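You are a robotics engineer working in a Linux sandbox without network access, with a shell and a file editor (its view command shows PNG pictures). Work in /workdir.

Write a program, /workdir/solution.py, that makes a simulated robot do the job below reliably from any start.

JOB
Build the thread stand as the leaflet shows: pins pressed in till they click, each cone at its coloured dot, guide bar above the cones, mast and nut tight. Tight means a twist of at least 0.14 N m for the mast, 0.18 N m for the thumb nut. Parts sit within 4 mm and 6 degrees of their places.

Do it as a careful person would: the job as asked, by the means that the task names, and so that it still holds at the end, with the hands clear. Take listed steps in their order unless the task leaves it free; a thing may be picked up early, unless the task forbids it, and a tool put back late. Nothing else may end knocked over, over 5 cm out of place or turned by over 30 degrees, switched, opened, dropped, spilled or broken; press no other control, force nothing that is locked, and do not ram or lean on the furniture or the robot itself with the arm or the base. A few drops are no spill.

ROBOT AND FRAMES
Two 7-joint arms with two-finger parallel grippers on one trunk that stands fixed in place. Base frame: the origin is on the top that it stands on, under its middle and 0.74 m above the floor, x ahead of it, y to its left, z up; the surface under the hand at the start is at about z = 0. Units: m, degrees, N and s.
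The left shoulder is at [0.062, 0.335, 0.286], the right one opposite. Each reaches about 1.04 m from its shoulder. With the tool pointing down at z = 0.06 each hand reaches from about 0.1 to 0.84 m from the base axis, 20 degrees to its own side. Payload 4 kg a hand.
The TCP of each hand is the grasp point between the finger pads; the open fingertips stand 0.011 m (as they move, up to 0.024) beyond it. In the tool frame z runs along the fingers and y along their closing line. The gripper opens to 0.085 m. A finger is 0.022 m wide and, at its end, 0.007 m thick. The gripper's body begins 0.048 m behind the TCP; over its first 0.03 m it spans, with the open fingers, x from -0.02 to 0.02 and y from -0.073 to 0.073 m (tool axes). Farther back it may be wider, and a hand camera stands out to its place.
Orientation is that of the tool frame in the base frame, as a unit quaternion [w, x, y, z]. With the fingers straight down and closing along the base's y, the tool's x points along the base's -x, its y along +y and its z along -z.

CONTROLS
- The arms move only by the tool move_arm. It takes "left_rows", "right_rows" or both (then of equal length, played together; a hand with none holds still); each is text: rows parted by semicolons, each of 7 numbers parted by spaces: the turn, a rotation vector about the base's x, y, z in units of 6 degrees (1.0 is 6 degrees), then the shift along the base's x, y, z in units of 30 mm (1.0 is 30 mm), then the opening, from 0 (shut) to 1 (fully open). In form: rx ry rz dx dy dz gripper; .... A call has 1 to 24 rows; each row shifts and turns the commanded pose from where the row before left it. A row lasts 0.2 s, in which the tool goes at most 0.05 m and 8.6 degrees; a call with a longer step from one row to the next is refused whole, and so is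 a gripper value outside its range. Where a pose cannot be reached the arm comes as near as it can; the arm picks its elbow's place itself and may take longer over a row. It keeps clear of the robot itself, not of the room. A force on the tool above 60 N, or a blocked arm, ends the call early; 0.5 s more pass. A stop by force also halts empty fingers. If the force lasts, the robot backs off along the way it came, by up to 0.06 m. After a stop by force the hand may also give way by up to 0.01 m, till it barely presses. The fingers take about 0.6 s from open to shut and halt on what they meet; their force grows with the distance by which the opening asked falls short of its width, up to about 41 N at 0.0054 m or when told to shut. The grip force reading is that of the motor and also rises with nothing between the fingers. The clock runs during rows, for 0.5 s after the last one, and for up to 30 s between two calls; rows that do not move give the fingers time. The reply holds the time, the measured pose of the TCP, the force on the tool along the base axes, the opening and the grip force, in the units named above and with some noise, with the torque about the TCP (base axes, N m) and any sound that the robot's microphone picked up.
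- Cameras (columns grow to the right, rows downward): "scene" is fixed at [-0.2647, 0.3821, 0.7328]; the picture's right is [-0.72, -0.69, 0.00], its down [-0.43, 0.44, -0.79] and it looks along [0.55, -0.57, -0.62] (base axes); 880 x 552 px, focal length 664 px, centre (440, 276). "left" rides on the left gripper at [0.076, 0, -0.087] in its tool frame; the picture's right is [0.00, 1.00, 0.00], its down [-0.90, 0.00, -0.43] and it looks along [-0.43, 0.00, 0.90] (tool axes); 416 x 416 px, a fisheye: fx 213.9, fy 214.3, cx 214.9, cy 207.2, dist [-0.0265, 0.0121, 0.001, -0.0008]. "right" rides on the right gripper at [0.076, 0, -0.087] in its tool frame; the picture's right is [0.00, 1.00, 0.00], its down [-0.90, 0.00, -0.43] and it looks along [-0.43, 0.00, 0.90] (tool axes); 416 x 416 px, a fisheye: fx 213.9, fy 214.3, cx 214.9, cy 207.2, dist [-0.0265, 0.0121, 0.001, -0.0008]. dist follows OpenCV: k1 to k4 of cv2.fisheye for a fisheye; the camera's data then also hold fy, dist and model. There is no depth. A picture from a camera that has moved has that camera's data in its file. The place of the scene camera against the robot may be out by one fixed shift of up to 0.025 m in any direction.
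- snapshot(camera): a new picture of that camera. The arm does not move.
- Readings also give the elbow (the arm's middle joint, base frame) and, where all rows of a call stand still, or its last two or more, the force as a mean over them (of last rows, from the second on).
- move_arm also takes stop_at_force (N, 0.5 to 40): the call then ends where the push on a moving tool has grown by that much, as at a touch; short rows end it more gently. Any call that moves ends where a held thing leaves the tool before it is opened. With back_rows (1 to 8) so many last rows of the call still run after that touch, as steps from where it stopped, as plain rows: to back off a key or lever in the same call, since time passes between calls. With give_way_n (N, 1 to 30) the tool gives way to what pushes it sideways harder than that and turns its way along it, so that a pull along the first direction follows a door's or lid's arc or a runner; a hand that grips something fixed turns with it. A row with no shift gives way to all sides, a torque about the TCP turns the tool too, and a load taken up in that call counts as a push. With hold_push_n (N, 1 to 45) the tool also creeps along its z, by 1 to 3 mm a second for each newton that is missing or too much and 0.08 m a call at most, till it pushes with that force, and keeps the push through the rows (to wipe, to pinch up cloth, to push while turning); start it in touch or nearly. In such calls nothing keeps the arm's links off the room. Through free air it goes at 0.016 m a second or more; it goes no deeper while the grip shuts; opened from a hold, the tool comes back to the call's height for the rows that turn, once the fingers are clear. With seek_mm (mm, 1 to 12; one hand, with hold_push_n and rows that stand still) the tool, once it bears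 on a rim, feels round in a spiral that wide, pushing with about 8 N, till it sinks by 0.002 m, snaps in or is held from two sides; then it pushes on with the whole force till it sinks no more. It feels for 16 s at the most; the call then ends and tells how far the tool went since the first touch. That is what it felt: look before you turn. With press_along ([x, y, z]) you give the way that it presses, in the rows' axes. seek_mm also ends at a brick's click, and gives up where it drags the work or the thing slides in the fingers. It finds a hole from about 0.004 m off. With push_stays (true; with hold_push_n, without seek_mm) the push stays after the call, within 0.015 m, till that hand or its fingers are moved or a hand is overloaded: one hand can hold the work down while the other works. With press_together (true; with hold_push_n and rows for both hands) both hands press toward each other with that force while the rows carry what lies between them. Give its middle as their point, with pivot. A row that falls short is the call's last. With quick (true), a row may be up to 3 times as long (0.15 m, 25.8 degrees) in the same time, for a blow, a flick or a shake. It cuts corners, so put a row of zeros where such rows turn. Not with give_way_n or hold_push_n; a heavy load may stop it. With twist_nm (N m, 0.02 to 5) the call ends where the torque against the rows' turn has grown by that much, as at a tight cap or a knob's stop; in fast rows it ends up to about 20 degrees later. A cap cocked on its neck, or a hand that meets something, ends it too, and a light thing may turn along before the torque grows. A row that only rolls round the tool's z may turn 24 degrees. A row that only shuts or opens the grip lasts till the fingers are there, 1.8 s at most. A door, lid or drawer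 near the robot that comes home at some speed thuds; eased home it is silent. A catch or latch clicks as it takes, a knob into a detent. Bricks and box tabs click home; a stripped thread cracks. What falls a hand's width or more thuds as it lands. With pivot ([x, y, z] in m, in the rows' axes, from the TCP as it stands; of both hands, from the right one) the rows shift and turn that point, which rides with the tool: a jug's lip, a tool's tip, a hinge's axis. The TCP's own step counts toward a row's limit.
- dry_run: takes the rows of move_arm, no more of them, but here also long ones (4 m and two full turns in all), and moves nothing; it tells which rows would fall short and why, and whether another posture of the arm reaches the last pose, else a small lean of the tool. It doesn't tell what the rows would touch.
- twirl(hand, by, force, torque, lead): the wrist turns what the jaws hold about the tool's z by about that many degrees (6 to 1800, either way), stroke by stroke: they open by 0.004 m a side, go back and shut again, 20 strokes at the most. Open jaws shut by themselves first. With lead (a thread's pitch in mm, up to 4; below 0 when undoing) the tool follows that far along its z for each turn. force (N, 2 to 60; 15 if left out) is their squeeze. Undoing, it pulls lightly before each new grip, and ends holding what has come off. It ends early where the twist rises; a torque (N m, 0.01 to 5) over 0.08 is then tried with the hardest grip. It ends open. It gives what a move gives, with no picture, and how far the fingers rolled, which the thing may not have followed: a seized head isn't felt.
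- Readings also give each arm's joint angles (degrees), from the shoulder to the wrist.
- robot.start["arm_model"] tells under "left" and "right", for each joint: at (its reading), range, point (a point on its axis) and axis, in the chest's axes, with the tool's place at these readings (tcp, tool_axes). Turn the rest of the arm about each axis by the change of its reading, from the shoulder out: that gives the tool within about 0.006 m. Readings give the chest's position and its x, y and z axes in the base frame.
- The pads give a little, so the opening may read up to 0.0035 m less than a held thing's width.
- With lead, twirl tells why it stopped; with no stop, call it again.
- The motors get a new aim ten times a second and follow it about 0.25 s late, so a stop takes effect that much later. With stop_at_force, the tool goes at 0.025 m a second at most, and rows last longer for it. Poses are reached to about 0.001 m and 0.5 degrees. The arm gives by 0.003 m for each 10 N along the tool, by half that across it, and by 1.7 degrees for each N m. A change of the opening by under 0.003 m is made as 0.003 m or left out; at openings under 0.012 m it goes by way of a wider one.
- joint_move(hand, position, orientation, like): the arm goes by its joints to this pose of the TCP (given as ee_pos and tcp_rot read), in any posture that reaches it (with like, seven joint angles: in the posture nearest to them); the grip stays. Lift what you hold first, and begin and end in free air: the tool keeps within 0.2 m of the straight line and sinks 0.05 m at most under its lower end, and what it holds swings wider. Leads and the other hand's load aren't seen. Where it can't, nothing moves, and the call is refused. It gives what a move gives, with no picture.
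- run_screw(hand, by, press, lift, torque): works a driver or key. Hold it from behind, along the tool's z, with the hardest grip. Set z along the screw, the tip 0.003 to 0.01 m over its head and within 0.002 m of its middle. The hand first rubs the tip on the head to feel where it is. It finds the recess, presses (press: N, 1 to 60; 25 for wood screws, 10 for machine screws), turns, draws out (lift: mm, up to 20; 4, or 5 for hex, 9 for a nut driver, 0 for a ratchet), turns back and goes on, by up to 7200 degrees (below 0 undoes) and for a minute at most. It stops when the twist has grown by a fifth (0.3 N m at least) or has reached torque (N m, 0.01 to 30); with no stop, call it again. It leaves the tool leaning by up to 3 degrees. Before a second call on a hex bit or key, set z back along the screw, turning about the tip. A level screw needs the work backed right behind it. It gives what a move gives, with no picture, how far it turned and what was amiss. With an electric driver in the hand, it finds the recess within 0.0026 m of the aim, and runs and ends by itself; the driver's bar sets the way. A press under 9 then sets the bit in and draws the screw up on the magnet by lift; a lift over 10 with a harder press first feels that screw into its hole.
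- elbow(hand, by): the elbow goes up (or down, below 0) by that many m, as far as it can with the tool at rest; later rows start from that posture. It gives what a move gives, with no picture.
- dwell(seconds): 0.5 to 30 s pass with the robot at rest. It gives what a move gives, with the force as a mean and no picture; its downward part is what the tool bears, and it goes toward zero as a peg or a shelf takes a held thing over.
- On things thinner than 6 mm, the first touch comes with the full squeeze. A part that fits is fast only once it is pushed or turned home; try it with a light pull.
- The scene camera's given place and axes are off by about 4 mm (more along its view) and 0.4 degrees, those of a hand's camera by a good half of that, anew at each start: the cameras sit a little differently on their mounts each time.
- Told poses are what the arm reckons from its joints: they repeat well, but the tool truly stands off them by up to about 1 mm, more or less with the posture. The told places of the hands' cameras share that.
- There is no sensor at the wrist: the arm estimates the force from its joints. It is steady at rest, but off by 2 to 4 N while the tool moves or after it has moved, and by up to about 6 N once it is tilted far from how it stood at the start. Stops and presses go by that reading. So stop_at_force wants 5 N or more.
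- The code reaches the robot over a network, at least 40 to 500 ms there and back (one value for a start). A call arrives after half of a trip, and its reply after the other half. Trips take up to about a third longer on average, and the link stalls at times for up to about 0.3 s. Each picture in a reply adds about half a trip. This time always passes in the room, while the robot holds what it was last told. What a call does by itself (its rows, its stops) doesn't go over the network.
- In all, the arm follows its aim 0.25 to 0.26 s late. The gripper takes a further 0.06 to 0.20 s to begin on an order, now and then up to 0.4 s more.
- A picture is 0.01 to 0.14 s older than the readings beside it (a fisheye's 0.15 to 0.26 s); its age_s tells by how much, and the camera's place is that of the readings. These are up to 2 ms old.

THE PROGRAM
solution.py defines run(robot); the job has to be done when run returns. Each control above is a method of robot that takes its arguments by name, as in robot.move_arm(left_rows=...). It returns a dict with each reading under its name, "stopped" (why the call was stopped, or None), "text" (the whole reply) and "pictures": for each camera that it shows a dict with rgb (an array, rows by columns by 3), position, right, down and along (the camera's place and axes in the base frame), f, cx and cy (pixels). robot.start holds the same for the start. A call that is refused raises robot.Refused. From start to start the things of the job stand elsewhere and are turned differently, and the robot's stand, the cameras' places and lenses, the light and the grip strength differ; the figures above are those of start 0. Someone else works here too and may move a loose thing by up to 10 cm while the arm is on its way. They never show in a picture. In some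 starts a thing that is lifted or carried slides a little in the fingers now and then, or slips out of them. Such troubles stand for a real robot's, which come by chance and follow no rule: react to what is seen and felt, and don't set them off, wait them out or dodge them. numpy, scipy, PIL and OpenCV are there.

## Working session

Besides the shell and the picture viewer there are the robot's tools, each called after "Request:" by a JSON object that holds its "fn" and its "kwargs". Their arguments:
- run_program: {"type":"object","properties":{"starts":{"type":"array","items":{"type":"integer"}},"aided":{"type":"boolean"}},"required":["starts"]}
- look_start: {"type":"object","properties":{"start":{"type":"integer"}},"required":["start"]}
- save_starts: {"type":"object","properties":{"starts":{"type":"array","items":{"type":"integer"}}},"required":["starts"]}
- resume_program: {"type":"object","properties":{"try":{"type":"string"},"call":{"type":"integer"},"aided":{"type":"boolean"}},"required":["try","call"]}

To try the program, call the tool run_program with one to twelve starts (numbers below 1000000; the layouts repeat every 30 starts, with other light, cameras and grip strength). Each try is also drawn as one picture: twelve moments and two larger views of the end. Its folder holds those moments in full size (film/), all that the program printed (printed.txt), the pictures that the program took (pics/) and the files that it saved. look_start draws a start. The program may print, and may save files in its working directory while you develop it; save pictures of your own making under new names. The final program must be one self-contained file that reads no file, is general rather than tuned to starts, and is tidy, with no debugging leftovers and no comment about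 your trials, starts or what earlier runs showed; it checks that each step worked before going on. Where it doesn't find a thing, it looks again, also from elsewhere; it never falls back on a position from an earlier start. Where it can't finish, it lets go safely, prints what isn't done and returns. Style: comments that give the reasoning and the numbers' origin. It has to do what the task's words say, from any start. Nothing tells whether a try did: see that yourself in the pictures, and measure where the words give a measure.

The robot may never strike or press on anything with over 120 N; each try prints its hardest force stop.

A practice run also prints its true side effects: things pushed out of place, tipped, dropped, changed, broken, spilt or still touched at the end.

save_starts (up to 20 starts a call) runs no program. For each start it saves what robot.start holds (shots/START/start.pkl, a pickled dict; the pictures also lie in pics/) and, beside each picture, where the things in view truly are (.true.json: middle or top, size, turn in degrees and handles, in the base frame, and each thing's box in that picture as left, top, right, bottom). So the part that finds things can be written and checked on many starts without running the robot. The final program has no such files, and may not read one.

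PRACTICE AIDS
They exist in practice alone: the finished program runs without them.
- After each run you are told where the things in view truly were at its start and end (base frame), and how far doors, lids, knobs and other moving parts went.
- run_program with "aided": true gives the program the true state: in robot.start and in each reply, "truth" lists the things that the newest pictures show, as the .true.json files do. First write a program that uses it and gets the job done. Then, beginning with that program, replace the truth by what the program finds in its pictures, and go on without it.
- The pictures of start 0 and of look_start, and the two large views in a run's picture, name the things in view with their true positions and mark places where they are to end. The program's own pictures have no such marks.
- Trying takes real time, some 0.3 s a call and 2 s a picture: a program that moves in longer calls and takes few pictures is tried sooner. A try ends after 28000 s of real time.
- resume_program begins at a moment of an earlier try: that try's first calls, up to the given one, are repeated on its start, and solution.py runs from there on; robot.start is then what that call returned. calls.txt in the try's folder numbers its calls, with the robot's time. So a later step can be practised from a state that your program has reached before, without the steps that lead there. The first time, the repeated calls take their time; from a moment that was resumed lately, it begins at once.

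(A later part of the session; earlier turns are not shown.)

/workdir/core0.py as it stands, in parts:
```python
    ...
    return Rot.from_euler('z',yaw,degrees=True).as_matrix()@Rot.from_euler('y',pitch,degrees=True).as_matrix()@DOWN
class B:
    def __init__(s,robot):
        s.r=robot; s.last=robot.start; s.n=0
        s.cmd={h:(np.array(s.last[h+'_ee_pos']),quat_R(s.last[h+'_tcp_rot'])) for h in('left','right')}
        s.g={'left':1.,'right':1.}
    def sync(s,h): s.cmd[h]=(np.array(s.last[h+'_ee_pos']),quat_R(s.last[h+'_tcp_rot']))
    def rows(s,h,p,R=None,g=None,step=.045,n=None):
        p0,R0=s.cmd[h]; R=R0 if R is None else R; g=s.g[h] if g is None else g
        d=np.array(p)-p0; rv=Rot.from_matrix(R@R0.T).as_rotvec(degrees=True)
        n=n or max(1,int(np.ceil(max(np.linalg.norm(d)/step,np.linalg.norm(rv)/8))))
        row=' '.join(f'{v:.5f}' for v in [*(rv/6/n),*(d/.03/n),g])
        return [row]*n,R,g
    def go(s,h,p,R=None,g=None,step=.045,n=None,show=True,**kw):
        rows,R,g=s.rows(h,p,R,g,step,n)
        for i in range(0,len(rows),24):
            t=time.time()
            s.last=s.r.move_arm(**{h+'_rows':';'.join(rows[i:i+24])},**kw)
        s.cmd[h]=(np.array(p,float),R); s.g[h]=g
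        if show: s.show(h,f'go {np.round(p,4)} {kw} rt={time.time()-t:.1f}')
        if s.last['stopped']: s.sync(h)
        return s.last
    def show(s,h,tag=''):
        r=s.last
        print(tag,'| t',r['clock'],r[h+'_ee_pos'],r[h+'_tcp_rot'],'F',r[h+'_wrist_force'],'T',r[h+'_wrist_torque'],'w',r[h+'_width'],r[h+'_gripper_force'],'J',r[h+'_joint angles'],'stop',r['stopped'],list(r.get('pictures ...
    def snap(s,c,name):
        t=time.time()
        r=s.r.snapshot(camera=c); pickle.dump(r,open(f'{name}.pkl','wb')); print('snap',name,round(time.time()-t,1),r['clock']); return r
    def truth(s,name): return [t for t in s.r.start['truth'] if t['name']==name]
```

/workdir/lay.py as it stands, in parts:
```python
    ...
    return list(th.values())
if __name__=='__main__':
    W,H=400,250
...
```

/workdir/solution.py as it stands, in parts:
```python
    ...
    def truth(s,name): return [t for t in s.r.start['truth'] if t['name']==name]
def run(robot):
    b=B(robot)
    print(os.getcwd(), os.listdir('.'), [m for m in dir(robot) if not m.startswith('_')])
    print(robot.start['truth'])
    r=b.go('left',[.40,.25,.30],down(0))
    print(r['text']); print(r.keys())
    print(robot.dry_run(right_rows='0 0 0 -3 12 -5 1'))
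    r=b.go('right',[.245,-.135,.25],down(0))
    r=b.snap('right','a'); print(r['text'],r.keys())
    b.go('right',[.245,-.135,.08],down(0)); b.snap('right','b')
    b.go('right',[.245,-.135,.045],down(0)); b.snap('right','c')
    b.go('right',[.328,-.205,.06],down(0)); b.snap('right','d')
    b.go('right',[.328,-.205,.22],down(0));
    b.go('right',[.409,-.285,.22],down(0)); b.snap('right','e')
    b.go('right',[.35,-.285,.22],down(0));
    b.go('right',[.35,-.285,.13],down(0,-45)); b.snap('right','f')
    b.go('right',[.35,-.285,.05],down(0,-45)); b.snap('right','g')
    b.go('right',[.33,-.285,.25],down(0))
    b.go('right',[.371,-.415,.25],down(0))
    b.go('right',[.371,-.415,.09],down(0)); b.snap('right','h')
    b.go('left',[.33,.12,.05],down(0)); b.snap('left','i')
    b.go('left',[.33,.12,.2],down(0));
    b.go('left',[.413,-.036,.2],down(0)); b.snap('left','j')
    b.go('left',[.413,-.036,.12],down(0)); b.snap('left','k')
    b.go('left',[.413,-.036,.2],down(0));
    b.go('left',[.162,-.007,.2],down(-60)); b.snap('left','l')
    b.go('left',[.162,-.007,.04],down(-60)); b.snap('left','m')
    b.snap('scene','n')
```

Request:
{"fn": "run_program", "kwargs": {"starts": [0], "aided": true}}

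```text
start 0: the program crashed; ended at 8 s after 4 calls; force stops 0; side effects: none; picture: runs/003_start0/film.png
truly, at the start (base frame, m): thread stand base middle [0.245, -0.135, 0.015], turned -90.0 degrees; cone seat middle [0.364, 0.034, 0.007], turned 3.0 degrees; thread cone middle [0.368, -0.571, 0.031], turned 122.0 degrees; spool cap middle [0.162, -0.007, 0.008], turned -55.0 degrees; cone seat middle [0.362, 0.188, 0.007], turned 100.0 degrees; thread cone middle [0.186, -0.42, 0.031], turned -45.0 degrees; spool cap middle [0.072, -0.099, 0.008], turned 70.0 degrees; cone seat middle [0.253, 0.136, 0.007], turned -102.0 degrees; thread cone middle [0.371, -0.415, 0.031], turned -117.0 degrees; spool cap middle [0.429, 0.19, 0.008], turned -54.0 degrees; cone seat middle [0.14, 0.082, 0.007], turned -57.0 degrees; thread cone middle [0.279, -0.483, 0.031], turned -69.0 degrees; spool cap middle [0.121, -0.186, 0.008], turned 146.0 degrees; guide bar middle [0.328, -0.205, 0.006], turned -91.0 degrees; mast middle [0.409, -0.285, 0.098], turned 164.0 degrees; spool pin middle [0.413, -0.036, 0.053], turned -178.0 degrees
truly, at the end (base frame, m): thread stand base middle [0.245, -0.135, 0.015], turned -90.0 degrees; cone seat middle [0.364, 0.034, 0.007], turned 3.0 degrees; thread cone middle [0.368, -0.571, 0.031], turned 122.0 degrees; spool cap middle [0.162, -0.007, 0.008], turned -55.0 degrees; cone seat middle [0.362, 0.188, 0.007], turned 100.0 degrees; thread cone middle [0.186, -0.42, 0.031], turned -45.0 degrees; spool cap middle [0.072, -0.099, 0.008], turned 70.0 degrees; cone seat middle [0.253, 0.136, 0.007], turned -102.0 degrees; thread cone middle [0.371, -0.415, 0.031], turned -117.0 degrees; spool cap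 middle [0.429, 0.19, 0.008], turned -54.0 degrees; cone seat middle [0.14, 0.082, 0.007], turned -57.0 degrees; thread cone middle [0.279, -0.483, 0.031], turned -69.0 degrees; spool cap middle [0.121, -0.186, 0.008], turned 146.0 degrees; guide bar middle [0.328, -0.205, 0.006], turned -91.0 degrees; mast middle [0.409, -0.285, 0.098], turned 164.0 degrees; spool pin middle [0.413, -0.036, 0.053], turned -178.0 degrees
 0.013], 'yaw': 100.0, 'tilt': 0, 'foot_top_z': [0.0, 0.013]}, {'name': 'thread cone', 'centre': [0.186, -0.42, 0.031], 'size': [0.042, 0.04, 0.062], 'yaw': -45.0, 'tilt': 0, 'foot_top_z': [0.0, 0.062]}, {'name': 'spool cap', 'centre': [0.072, -0.099, 0.008], 'size': [0.032, 0.032, 0.016], 'yaw': 70.0, 'tilt': 0, 'foot_top_z': [0.0, 0.016]}, {'name': 'cone seat', 'centre': [0.253, 0.136, 0.007], 'size': [0.048, 0.046, 0.013], 'yaw': -102.0, 'tilt': 0, 'foot_top_z': [0.0, 0.013]}, {'name': 'thread cone', 'centre': [0.371, -0.415, 0.031], 'size': [0.042, 0.04, 0.062], 'yaw': -117.0, 'tilt': 0, 'foot_top_z': [0.0, 0.062]}, {'name': 'spool cap', 'centre': [0.429, 0.19, 0.008], 'size': [0.032, 0.032, 0.016], 'yaw': -54.0, 'tilt': 0, 'foot_top_z': [0.0, 0.016]}, {'name': 'cone seat', 'centre': [0.14, 0.082, 0.007], 'size': [0.048, 0.046, 0.013], 'yaw': -57.0, 'tilt': 0, 'foot_top_z': [0.0, 0.013]}, {'name': 'thread cone', 'centre': [0.279, -0.483, 0.031], 'size': [0.042, 0.04, 0.062], 'yaw': -69.0, 'tilt': 0, 'foot_top_z': [0.0, 0.062]}, {'name': 'spool cap', 'centre': [0.121, -0.186, 0.008], 'size': [0.032, 0.032, 0.016], 'yaw': 146.0, 'tilt': 0, 'foot_top_z': [0.0, 0.016]}, {'name': 'guide bar', 'centre': [0.328, -0.205, 0.006], 'size': [0.276, 0.018, 0.012], 'yaw': -91.0, 'tilt': 0, 'foot_top_z': [0.0, 0.012]}, {'name': 'mast', 'centre': [0.409, -0.285, 0.098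], 'size': [0.025, 0.025, 0.172], 'yaw': 164.0, 'tilt': 0, 'foot_top_z': [0.012, 0.184]}, {'name': 'spool pin', 'centre': [0.413, -0.036, 0.053], 'size': [0.008, 0.008, 0.096], 'yaw': -178.0, 'tilt': 0, 'foot_top_z': [0.005, 0.101]}], 'pictures': {}}
go [ 0.245 -0.135  0.25 ] {} rt=2.9 | t 7.7 [0.2455, -0.1344, 0.2515] [0.0, 0.001, 1.0, 0.0] F [-1.2, -1.1, 0.5] T [0.18, -0.22, -0.12] w 0.0851 0.0 J [-67.3, -42.6, -64.9, 117.5, -38.0, 85.1, -166.6] stop None []
Traceback (most recent call last):
  File "solution.py", line 45, in run
    r=b.snap('right','a'); print(r['text'],r.keys())
  File "solution.py", line 35, in snap
    r=s.r.snapshot(camera=c); pickle.dump(r,open(f'{name}.pkl','wb')); print('snap',name,round(time.time()-t,1),r['clock']); return r
                                                                                                                ~^^^^^^^^^
KeyError: 'clock'
```

```bash
cd /workdir && ls -R runs | head -50; cut -c1-600 runs/003_start0/printed.txt; cat runs/003_start0/calls.txt; python3 -c "
import pickle
r=pickle.load(open('runs/003_start0/a.pkl','rb'))
print({k:(v if k not in('pictures','truth') else 0) for k,v in r.items()}); print(r['pictures'].keys())
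"
```

```text
runs:
003_start0

runs/003_start0:
a.pkl
calls.txt
film
film.png
pics
printed.txt
solution.py

runs/003_start0/film:
00_0s.png
01_0s.png
02_0s.png
03_8s.png
04_8s.png
05_8s.png
06_8s.png
07_8s.png
08_8s.png
09_8s.png
10_8s.png
11_8s.png

runs/003_start0/pics:
000_left.json
000_left.png
000_right.json
000_right.png
000_scene.json
000_scene.png
005_right.json
005_right.png
/workdir/runs/003_start0 ['.link', 'solution.py', 'printed.txt', 'pics'] ['Refused', 'start']
[{'name': 'thread stand base', 'centre': [0.245, -0.135, 0.015], 'size': [0.31, 0.085, 0.03], 'yaw': -90.0, 'tilt': 0, 'foot_top_z': [0.0, 0.03]}, {'name': 'cone seat', 'centre': [0.364, 0.034, 0.007], 'size': [0.048, 0.046, 0.013], 'yaw': 3.0, 'tilt': 0, 'foot_top_z': [0.0, 0.013]}, {'name': 'thread cone', 'centre': [0.368, -0.571, 0.031], 'size': [0.042, 0.04, 0.062], 'yaw': 122.0, 'tilt': 0, 'foot_top_z': [0.0, 0.062]}, {'name': 'spool cap', 'centre': [0.162, -0.007, 0.008], 'size': [0.032, 0.032, 0.016], 'yaw': -55.0, 'tilt': 0, 'foot_top_z': [0.0, 0.016]}, {'name': 'cone seat', 'centre': 
go [0.4  0.25 0.3 ] {} rt=1.6 | t 2.7 [0.4009, 0.2493, 0.2997] [0.001, 0.001, 1.0, 0.0] F [0.9, -0.1, -1.1] T [0.09, 0.01, 0.12] w 0.0851 0.0 J [-7.3, 8.1, -23.4, 100.0, 3.3, 72.6, 163.2] stop None []
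clock: 2.7
left_ee_pos: [0.4009, 0.2493, 0.2997]
left_tcp_rot: [0.001, 0.001, 1.0, 0.0]
left_wrist_force: [0.9, -0.1, -1.1]
left_wrist_torque: [0.09, 0.01, 0.12]
left_width: 0.0851
left_gripper_force: 0.0
left_joint angles: [-7.3, 8.1, -23.4, 100.0, 3.3, 72.6, 163.2]
left_elbow: [0.115, 0.343, 0.703]
right_ee_pos: [0.411, -0.507, 0.3452]
right_tcp_rot: [0.0, 0.001, 1.0, 0.0]
right_wrist_force: [-0.5, -0.8, -0.3]
right_wrist_torque: [0.09, -0.05, 0.03]
right_width: 0.0851
right_gripper_force: 0.0
right_joint angles: [0.6, 11.9, 34.9, 87.8, -6.9, 82.4, -145.5]
right_elbow: [0.151, -0.3359, 0.697]
left joints allow a turn about the tool's z of: [10.0, -340.0]
chest position: [-0.0, 0.0001, 0.2859]
chest axes: [[1.0, 0.0, 0.0], [0.0, 1.0, 0.0], [0.0, 0.0, 1.0]]
dict_keys(['stopped', 'text', 'clock', 'left_ee_pos', 'left_tcp_rot', 'left_wrist_force', 'left_wrist_torque', 'left_width', 'left_gripper_force', 'left_joint angles', 'left_elbow', 'right_ee_pos', 'right_tcp_rot', 'right_wrist_force', 'right_wrist_torque', 'right_width', 'right_gripper_force', 'right_joint angles', 'right_elbow', "left joints allow a turn about the tool's z of", 'chest position', 'chest axes', 'truth', 'pictures'])
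{'stopped': None, 'text': 'every row is in reach', 'every row is in reach': '', 'truth': [{'name': 'thread stand base', 'centre': [0.245, -0.135, 0.015], 'size': [0.31, 0.085, 0.03], 'yaw': -90.0, 'tilt': 0, 'foot_top_z': [0.0, 0.03]}, {'name': 'cone seat', 'centre': [0.364, 0.034, 0.007], 'size': [0.048, 0.046, 0.013], 'yaw': 3.0, 'tilt': 0, 'foot_top_z': [0.0, 0.013]}, {'name': 'thread cone', 'centre': [0.368, -0.571, 0.031], 'size': [0.042, 0.04, 0.062], 'yaw': 122.0, 'tilt': 0, 'foot_top_z': [0.0, 0.062]}, {'name': 'spool cap', 'centre': [0.162, -0.007, 0.008], 'size': [0.032, 0.032, 0.016
go [ 0.245 -0.135  0.25 ] {} rt=2.9 | t 7.7 [0.2455, -0.1344, 0.2515] [0.0, 0.001, 1.0, 0.0] F [-1.2, -1.1, 0.5] T [0.18, -0.22, -0.12] w 0.0851 0.0 J [-67.3, -42.6, -64.9, 117.5, -38.0, 85.1, -166.6] stop None []
Traceback (most recent call last):
  File "solution.py", line 45, in run
    r=b.snap('right','a'); print(r['text'],r.keys())
  File "solution.py", line 35, in snap
    r=s.r.snapshot(camera=c); pickle.dump(r,open(f'{name}.pkl','wb')); print('snap',name,round(time.time()-t,1),r['clock']); return r
                                                                                                                ~^^^^^^^^^
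KeyError: 'clock'
1 2.7 s move_arm
2 2.8 s dry_run
3 7.7 s move_arm
4 7.8 s snapshot
{'stopped': None, 'text': 'taken', 'taken': '', 'truth': 0, 'pictures': 0}
dict_keys(['right'])
```

```bash
cd /workdir && python3 - <<'E'
s=open('core0.py').read()
s=s.replace("""        r=s.r.snapshot(camera=c); pickle.dump(r,open(f'{name}.pkl','wb')); print('snap',name,round(time.time()-t,1),r['clock']); return r""",
"""        s.last=s.r.dwell(seconds=.5)
        r=s.r.snapshot(camera=c); r['read']=s.last; pickle.dump(r,open(f'{name}.pkl','wb')); s.show(c if c!='scene' else 'left',f'snap {name} {time.time()-t:.1f}'); return r""")
s=s.replace("class B:","_log=open('log.txt','w',buffering=1)\ndef print(*a): _log.write(' '.join(str(x) for x in a)+'\\n')\nclass B:")
open('core0.py','w').write(s)
old=open('solution.py').read()
run=old[old.index('def run(robot)'):]
run=run.replace("    print(robot.start['truth'])\n","").replace("    print(r['text']); print(r.keys())\n","").replace("    print(robot.dry_run(right_rows='0 0 0 -3 12 -5 1'))\n","    print(robot.dry_run(right_rows='0 0 0 -12 15 -5 1')['text'])\n")
open('solution.py','w').write(s+run)
E
```

```text
(no output)
```

Request:
{"fn": "run_program", "kwargs": {"starts": [0], "aided": true}}

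```text
start 0: the program ran to its end; ended at 52 s after 49 calls; force stops 0; side effects: none; picture: runs/004_start0/film.png
truly, at the start (base frame, m): thread stand base middle [0.245, -0.135, 0.015], turned -90.0 degrees; cone seat middle [0.364, 0.034, 0.007], turned 3.0 degrees; thread cone middle [0.368, -0.571, 0.031], turned 122.0 degrees; spool cap middle [0.162, -0.007, 0.008], turned -55.0 degrees; cone seat middle [0.362, 0.188, 0.007], turned 100.0 degrees; thread cone middle [0.186, -0.42, 0.031], turned -45.0 degrees; spool cap middle [0.072, -0.099, 0.008], turned 70.0 degrees; cone seat middle [0.253, 0.136, 0.007], turned -102.0 degrees; thread cone middle [0.371, -0.415, 0.031], turned -117.0 degrees; spool cap middle [0.429, 0.19, 0.008], turned -54.0 degrees; cone seat middle [0.14, 0.082, 0.007], turned -57.0 degrees; thread cone middle [0.279, -0.483, 0.031], turned -69.0 degrees; spool cap middle [0.121, -0.186, 0.008], turned 146.0 degrees; guide bar middle [0.328, -0.205, 0.006], turned -91.0 degrees; mast middle [0.409, -0.285, 0.098], turned 164.0 degrees; spool pin middle [0.413, -0.036, 0.053], turned -178.0 degrees
truly, at the end (base frame, m): thread stand base middle [0.245, -0.135, 0.015], turned -90.0 degrees; cone seat middle [0.364, 0.034, 0.007], turned 3.0 degrees; thread cone middle [0.368, -0.571, 0.031], turned 122.0 degrees; spool cap middle [0.162, -0.007, 0.008], turned -55.0 degrees; cone seat middle [0.362, 0.188, 0.007], turned 100.0 degrees; thread cone middle [0.186, -0.42, 0.031], turned -45.0 degrees; spool cap middle [0.072, -0.099, 0.008], turned 70.0 degrees; cone seat middle [0.253, 0.136, 0.007], turned -102.0 degrees; thread cone middle [0.371, -0.415, 0.031], turned -117.0 degrees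; spool cap middle [0.429, 0.19, 0.008], turned -54.0 degrees; cone seat middle [0.14, 0.082, 0.007], turned -57.0 degrees; thread cone middle [0.279, -0.483, 0.031], turned -69.0 degrees; spool cap middle [0.121, -0.186, 0.008], turned 146.0 degrees; guide bar middle [0.328, -0.205, 0.006], turned -91.0 degrees; mast middle [0.409, -0.285, 0.098], turned 164.0 degrees; spool pin middle [0.413, -0.036, 0.053], turned -178.0 degrees
```

```bash
cd /workdir; cat runs/004_start0/log.txt; cat > mont.py <<'E'
import sys,pickle,numpy as np,cv2
def mont(ims,cols,path,labels=None):
    h=max(i.shape[0] for i in ims);w=max(i.shape[1] for i in ims)
    rows=(len(ims)+cols-1)//cols
    M=np.zeros((rows*h,cols*w,3),np.uint8)
    for k,i in enumerate(ims):
        if i.ndim==2: i=np.dstack([i]*3)
        M[(k//cols)*h:(k//cols)*h+i.shape[0],(k%cols)*w:(k%cols)*w+i.shape[1]]=i
        if labels: cv2.putText(M,str(labels[k]),((k%cols)*w+4,(k//cols)*h+16),0,.5,(0,255,0),1)
    cv2.imwrite(path,M[...,::-1])
def load(run,n):
    r=pickle.load(open(f'{run}/{n}.pkl','rb')); return list(r['pictures'].values())[0]
if __name__=='__main__':
    run,sc,cols=sys.argv[1],float(sys.argv[2]),int(sys.argv[3])
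    ims=[cv2.resize(load(run,n)['rgb'],None,fx=sc,fy=sc,interpolation=cv2.INTER_CUBIC) for n in sys.argv[4:]]
    mont(ims,cols,'v/a.png',sys.argv[4:])
E
python3 mont.py runs/004_start0 1.2 4 a b c d e f g h i j k m
```

```text
/workdir/runs/004_start0 ['log.txt', '.link', 'solution.py', 'printed.txt', 'pics'] ['Refused', 'start']
go [0.4  0.25 0.3 ] {} rt=1.5 | t 2.7 [0.4009, 0.2499, 0.3001] [0.001, 0.001, 1.0, 0.0] F [0.4, -1.0, -0.8] T [0.29, -0.11, 0.09] w 0.0851 0.0 J [-7.4, 8.0, -23.3, 100.0, 3.3, 72.6, 163.3] stop None []
right hand would fall short: row 1 (row 1: the arm would meet the robot's body; short by 0.042 m and 0.0 degrees; another posture of the arm reaches the last pose)
go [ 0.245 -0.135  0.25 ] {} rt=2.4 | t 7.1 [0.2447, -0.135, 0.2493] [0.0, 0.001, 1.0, -0.002] F [-1.0, -2.1, 1.0] T [0.42, -0.21, -0.06] w 0.0851 0.0 J [-67.3, -42.8, -65.1, 117.8, -38.1, 84.9, -166.5] stop None []
snap a 1.4 | t 8.2 [0.245, -0.1352, 0.2498] [0.0, 0.001, 1.0, 0.0] F [-0.7, -2.0, 0.9] T [0.4, -0.18, -0.06] w 0.0851 0.0 J [-67.2, -42.6, -65.0, 117.8, -38.1, 84.9, -166.4] stop None []
taken dict_keys(['stopped', 'text', 'taken', 'truth', 'pictures', 'read'])
go [ 0.245 -0.135  0.08 ] {} rt=0.9 | t 9.7 [0.2454, -0.136, 0.0803] [-0.001, 0.001, 1.0, -0.001] F [-3.2, -1.0, 0.4] T [0.21, -0.54, -0.03] w 0.0851 0.0 J [-82.6, -53.5, -91.1, 135.3, -63.0, 64.3, -148.8] stop None []
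snap b 1.2 | t 10.8 [0.245, -0.1356, 0.0806] [0.0, 0.001, 1.0, 0.0] F [-3.3, -0.7, 0.3] T [0.19, -0.57, -0.06] w 0.0851 0.0 J [-82.4, -53.4, -91.0, 135.4, -63.1, 64.3, -148.8] stop None []
go [ 0.245 -0.135  0.045] {} rt=0.5 | t 11.8 [0.2453, -0.1358, 0.0448] [0.0, 0.0, 1.0, -0.001] F [-2.2, 0.0, 0.3] T [-0.09, -0.43, 0.03] w 0.0851 0.1 J [-86.1, -57.7, -97.1, 137.3, -71.1, 62.4, -143.5] stop None []
snap c 1.4 | t 12.9 [0.2453, -0.1356, 0.0452] [0.0, 0.001, 1.0, 0.0] F [-2.4, 0.0, 0.3] T [-0.09, -0.45, 0.03] w 0.0851 0.0 J [-86.0, -57.6, -97.0, 137.3, -71.1, 62.4, -143.4] stop None []
go [ 0.328 -0.205  0.06 ] {} rt=0.9 | t 14.4 [0.3285, -0.205, 0.0607] [0.0, 0.001, 1.0, 0.001] F [-0.9, -2.9, -1.3] T [0.45, -0.19, -0.1] w 0.0851 0.2 J [-107.3, -55.7, -97.3, 131.8, -66.8, 63.1, -128.9] stop None []
snap d 1.1 | t 15.4 [0.328, -0.2048, 0.0605] [0.0, 0.001, 1.0, 0.0] F [-0.9, -3.0, -1.1] T [0.46, -0.19, -0.1] w 0.0851 0.1 J [-107.1, -55.7, -97.2, 131.9, -66.9, 63.1, -128.9] stop None []
go [ 0.328 -0.205  0.22 ] {} rt=0.9 | t 17.0 [0.3277, -0.2049, 0.22] [0.001, 0.001, 1.0, 0.001] F [-1.1, -1.2, -1.5] T [0.32, -0.18, -0.15] w 0.0851 0.1 J [-93.3, -42.9, -74.2, 117.9, -41.9, 79.6, -146.5] stop None []
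go [ 0.409 -0.285  0.22 ] {} rt=0.8 | t 18.4 [0.4094, -0.285, 0.2199] [-0.001, 0.0, 1.0, 0.001] F [-0.8, -0.9, 1.4] T [0.13, -0.13, -0.08] w 0.0851 0.0 J [-118.6, -41.1, -86.6, 108.9, -42.1, 78.2, -136.4] stop None []
snap e 1.4 | t 19.4 [0.4091, -0.2846, 0.2198] [0.0, 0.001, 1.0, 0.0] F [-0.9, -1.0, 1.4] T [0.15, -0.15, -0.07] w 0.0851 0.1 J [-118.3, -41.1, -86.4, 109.0, -42.1, 78.1, -136.4] stop None []
go [ 0.35  -0.285  0.22 ] {} rt=0.6 | t 20.6 [0.3491, -0.2848, 0.22] [0.002, 0.001, 1.0, 0.001] F [-1.0, -1.0, 0.1] T [0.4, -0.25, -0.08] w 0.0851 0.0 J [-107.4, -37.6, -77.6, 118.4, -38.4, 74.8, -135.5] stop None []
go [ 0.35  -0.285  0.13 ] {} rt=0.9 | t 22.0 [0.3499, -0.2845, 0.1714] [0.212, 0.001, 0.977, 0.0] F [-2.6, -1.8, 1.4] T [0.37, -0.26, 0.13] w 0.0851 0.1 J [-89.7, -33.5, -68.4, 144.8, -66.1, 42.5, -112.4] stop None []
snap f 1.2 | t 23.1 [0.35, -0.2845, 0.1713] [0.212, 0.001, 0.977, 0.0] F [-2.5, -1.9, 1.4] T [0.37, -0.25, 0.14] w 0.0851 0.1 J [-89.8, -33.5, -68.4, 144.8, -66.1, 42.5, -112.5] stop None []
go [ 0.35  -0.285  0.05 ] {} rt=0.9 | t 24.8 [0.3504, -0.285, 0.1681] [0.21, 0.0, 0.978, 0.0] F [-1.1, -1.7, 1.1] T [0.28, -0.14, 0.13] w 0.0851 0.1 J [-85.5, -23.2, -74.8, 144.8, -60.6, 29.1, -121.6] stop None []
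snap g 1.2 | t 25.9 [0.3504, -0.2851, 0.1681] [0.21, 0.0, 0.978, -0.001] F [-1.1, -1.8, 1.0] T [0.28, -0.14, 0.14] w 0.0851 0.0 J [-85.5, -23.2, -74.8, 144.8, -60.6, 29.1, -121.6] stop None []
go [ 0.33  -0.285  0.25 ] {} rt=1.3 | t 28.2 [0.3305, -0.2847, 0.368] [-0.178, -0.002, 0.984, 0.001] F [-0.6, 0.2, -1.7] T [-0.01, -0.04, -0.11] w 0.0851 0.1 J [-120.9, -29.6, -91.2, 86.7, -19.4, 110.2, -149.4] stop None []
go [ 0.371 -0.415  0.25 ] {} rt=0.9 | t 29.7 [0.3718, -0.4154, 0.3671] [-0.18, -0.002, 0.984, 0.003] F [-1.4, -0.6, -1.1] T [0.21, -0.06, 0.0] w 0.0851 0.0 J [-149.5, -32.5, -100.7, 78.4, -17.0, 108.8, -132.4] stop None []
go [ 0.371 -0.415  0.09 ] {} rt=0.9 | t 31.2 [0.3717, -0.4153, 0.2069] [-0.181, -0.002, 0.984, 0.001] F [-0.2, 0.6, -1.1] T [0.08, -0.01, 0.17] w 0.0851 0.1 J [-150.2, -42.2, -106.0, 98.8, -25.8, 85.5, -128.8] stop None []
snap h 1.4 | t 32.3 [0.3718, -0.4152, 0.2073] [-0.179, -0.001, 0.984, 0.001] F [-0.3, 0.6, -1.1] T [0.07, -0.02, 0.17] w 0.0851 0.1 J [-150.1, -42.1, -105.9, 98.8, -25.7, 85.4, -128.8] stop None []
go [0.33 0.12 0.05] {} rt=1.2 | t 34.5 [0.3308, 0.1192, 0.0499] [0.0, 0.001, 1.0, 0.0] F [0.7, 0.1, 0.9] T [0.07, 0.07, -0.11] w 0.0851 0.1 J [25.6, 32.3, -16.3, 124.8, 20.6, 25.5, 121.9] stop None []
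snap i 1.3 | t 35.6 [0.3305, 0.1196, 0.0502] [0.001, 0.0, 1.0, -0.001] F [1.2, 0.5, -0.2] T [-0.01, 0.09, -0.1] w 0.0851 0.0 J [25.5, 32.2, -16.4, 125.0, 20.6, 25.2, 121.9] stop None []
go [0.33 0.12 0.2 ] {} rt=0.8 | t 37.1 [0.3302, 0.1195, 0.2] [0.002, 0.001, 1.0, -0.001] F [2.0, -0.1, -0.7] T [0.13, 0.28, -0.05] w 0.0851 0.1 J [14.5, 14.4, -28.2, 113.6, 8.4, 53.7, 133.2] stop None []
go [ 0.413 -0.036  0.2  ] {} rt=1.4 | t 39.3 [0.4133, -0.0348, 0.2004] [0.0, 0.001, 1.0, -0.001] F [0.3, 0.2, -0.6] T [0.18, -0.09, 0.04] w 0.0851 0.1 J [31.0, 34.5, -24.7, 82.3, 14.9, 66.4, 122.2] stop None []
snap j 1.2 | t 40.4 [0.4132, -0.0347, 0.2006] [0.0, 0.0, 1.0, -0.001] F [1.1, -0.3, -0.4] T [0.13, -0.04, 0.01] w 0.0851 0.0 J [31.0, 34.4, -24.7, 82.4, 14.9, 66.4, 122.2] stop None []
go [ 0.413 -0.036  0.12 ] {} rt=1.1 | t 42.4 [0.4135, -0.035, 0.1202] [0.0, 0.0, 1.0, -0.001] F [1.1, 0.8, 0.2] T [-0.01, 0.06, 0.02] w 0.0851 0.0 J [31.7, 40.1, -23.3, 88.8, 18.1, 54.8, 119.5] stop None []
snap k 1.3 | t 43.5 [0.4135, -0.0351, 0.1203] [0.0, 0.0, 1.0, -0.001] F [1.0, 0.8, 0.2] T [-0.01, 0.05, 0.01] w 0.0851 0.0 J [31.7, 40.1, -23.3, 88.8, 18.1, 54.8, 119.5] stop None []
go [ 0.413 -0.036  0.2  ] {} rt=0.6 | t 44.6 [0.4127, -0.0357, 0.2008] [0.001, 0.001, 1.0, -0.002] F [1.4, 0.8, -2.1] T [0.03, 0.02, -0.06] w 0.0851 0.0 J [31.3, 34.3, -24.3, 82.4, 14.6, 66.2, 122.3] stop None []
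go [ 0.162 -0.007  0.2  ] {} rt=1.4 | t 46.8 [0.1616, -0.0067, 0.1999] [0.002, 0.499, 0.866, 0.001] F [2.4, 0.2, -0.9] T [0.09, 0.08, -0.02] w 0.0851 0.0 J [37.2, 19.4, -46.1, 111.5, 17.1, 56.0, 148.5] stop None []
snap l 1.4 | t 47.9 [0.1621, -0.0069, 0.1996] [0.0, 0.498, 0.867, 0.001] F [2.7, 1.1, -1.1] T [-0.07, 0.17, -0.04] w 0.0851 0.0 J [37.0, 19.6, -46.1, 111.4, 16.9, 56.1, 148.6] stop None []
go [ 0.162 -0.007  0.04 ] {} rt=0.8 | t 49.4 [0.1621, -0.007, 0.0398] [-0.001, 0.498, 0.867, 0.001] F [0.2, -0.1, 0.9] T [0.17, -0.15, -0.01] w 0.0851 0.1 J [52.0, 37.1, -29.0, 122.9, 37.1, 29.0, 130.2] stop None []
snap m 1.2 | t 50.5 [0.162, -0.0069, 0.0401] [0.0, 0.498, 0.867, 0.001] F [0.4, -0.5, 0.5] T [0.17, -0.06, -0.06] w 0.0851 0.1 J [52.1, 37.0, -28.9, 123.1, 37.2, 28.8, 130.1] stop None []
snap n 1.4 | t 51.7 [0.162, -0.0069, 0.0401] [0.0, 0.498, 0.867, 0.001] F [0.5, -0.5, 0.5] T [0.17, -0.05, -0.06] w 0.0851 0.0 J [52.1, 37.0, -28.9, 123.1, 37.2, 28.8, 130.1] stop None []
```

View /workdir/v/a.png

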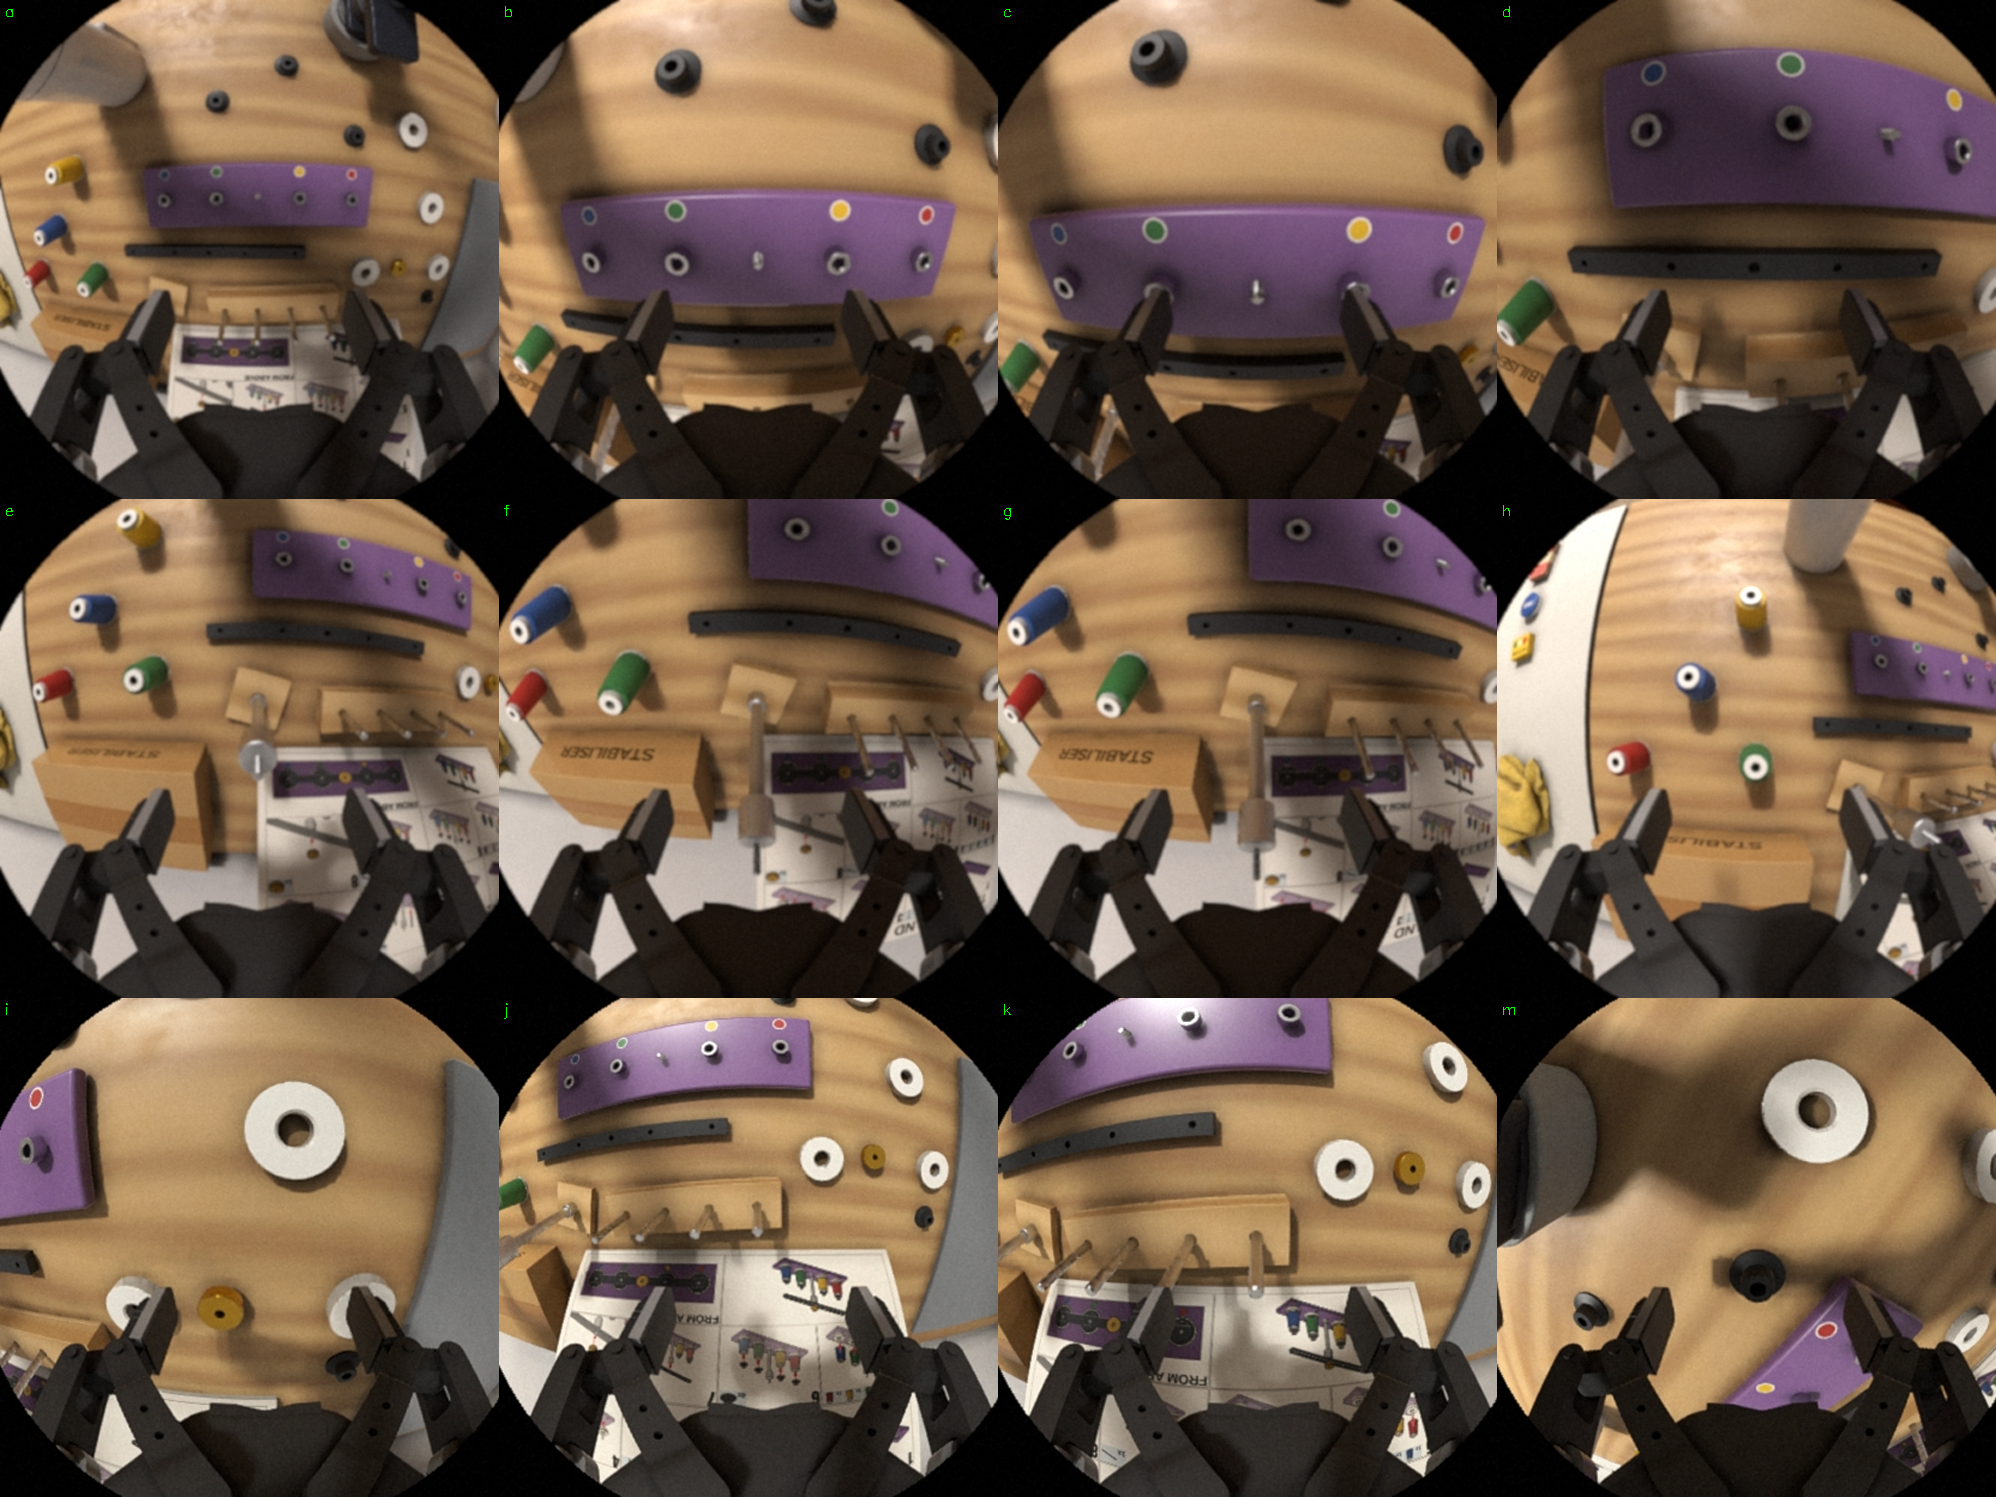

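```bash
cd /workdir && cat > cam0.py <<'E'
import numpy as np, cv2, pickle
class Cam:
    def __init__(s,p):
        s.rgb=p['rgb']; s.c=np.array(p['position'],float)
        R=np.array([p['right'],p['down'],p['along']],float).T
        u,_,vt=np.linalg.svd(R); s.R=u@vt
        s.fx=p['f']; s.fy=p.get('fy',p['f']); s.cx=p['cx']; s.cy=p['cy']; s.k=p.get('dist')
    def proj(s,P):
        q=(np.asarray(P,float)-s.c)@s.R
        if s.k is None: return np.stack([s.fx*q[...,0]/q[...,2]+s.cx,s.fy*q[...,1]/q[...,2]+s.cy],-1)
        r=np.hypot(q[...,0],q[...,1])+1e-12; t=np.arctan2(r,q[...,2]); k=s.k
        d=t*(1+k[0]*t**2+k[1]*t**4+k[2]*t**6+k[3]*t**8)/r
        return np.stack([s.fx*q[...,0]*d+s.cx,s.fy*q[...,1]*d+s.cy],-1)
    def ray(s,uv):
        uv=np.asarray(uv,float); x=(uv[...,0]-s.cx)/s.fx; y=(uv[...,1]-s.cy)/s.fy
        if s.k is None: d=np.stack([x,y,np.ones_like(x)],-1)
        else:
            r=np.hypot(x,y)+1e-12; t=r.copy(); k=s.k
            for _ in range(8): t=r/(1+k[0]*t**2+k[1]*t**4+k[2]*t**6+k[3]*t**8)
            d=np.stack([np.sin(t)*x/r,np.sin(t)*y/r,np.cos(t)],-1)
        d=d@s.R.T; return d/np.linalg.norm(d,axis=-1,keepdims=True)
    def on(s,uv,z):
        d=s.ray(uv); return s.c+d*((z-s.c[2])/d[...,2])[...,None]
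    def plane(s,o,u,v,w,h,res):
        a=(np.arange(w)-(w-1)/2)*res; b=(np.arange(h)-(h-1)/2)*res
        P=np.array(o)+a[None,:,None]*np.array(u)+b[:,None,None]*np.array(v)
        m=s.proj(P).astype(np.float32)
        return cv2.remap(s.rgb,m[...,0],m[...,1],cv2.INTER_CUBIC)
def ld(run,n):
    r=pickle.load(open(f'{run}/{n}.pkl','rb')); return Cam(list(r['pictures'].values())[0])
def grid(im,res,step=.01):
    im=im.copy(); h,w=im.shape[:2]; k=step/res
    for i in range(-60,61):
        x=int(round((w-1)/2+i*k)); y=int(round((h-1)/2+i*k))
        if 0<=x<w: im[::4,x]=(0,255,255) if i else (255,0,0)
        if 0<=y<h: im[y,::4]=(0,255,255) if i else (255,0,0)
    return im
E
python3 - <<'E'
from cam0 import *; from mont import mont
R='runs/004_start0'
X,Y,Z=np.eye(3)
ims=[]
r=.0002
ims.append(grid(ld(R,'c').plane([.245,-.135,.012],-Y,-X,1800,500,r),r))
ims.append(grid(ld(R,'d').plane([.328,-.205,.012],-Y,-X,1800,200,r),r))
a=[grid(ld(R,'i').plane([.253,.136,.013],-Y,-X,300,300,r),r),grid(ld(R,'i').plane([.35,.104,.01],-Y,-X,300,300,r),r),grid(ld(R,'m').plane([.162,-.007,.016],-Y,-X,300,300,r),r),grid(ld(R,'c').plane([.121,-.186,.016],-Y,-X,300,300,r),r),grid(ld(R,'h').plane([.371,-.415,.062],-Y,-X,300,300,r),r),grid(ld(R,'d').plane([.245,-.185,.022],-Y,-X,300,300,r),r)]
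ims.append(np.hstack(a))
ims.append(grid(ld(R,'g').plane([.409,-.285,.1],Z,Y,1800,300,r),r))
cv2.imwrite('v/a.png',np.vstack(ims)[...,::-1])
E
```

```text
(no output)
```

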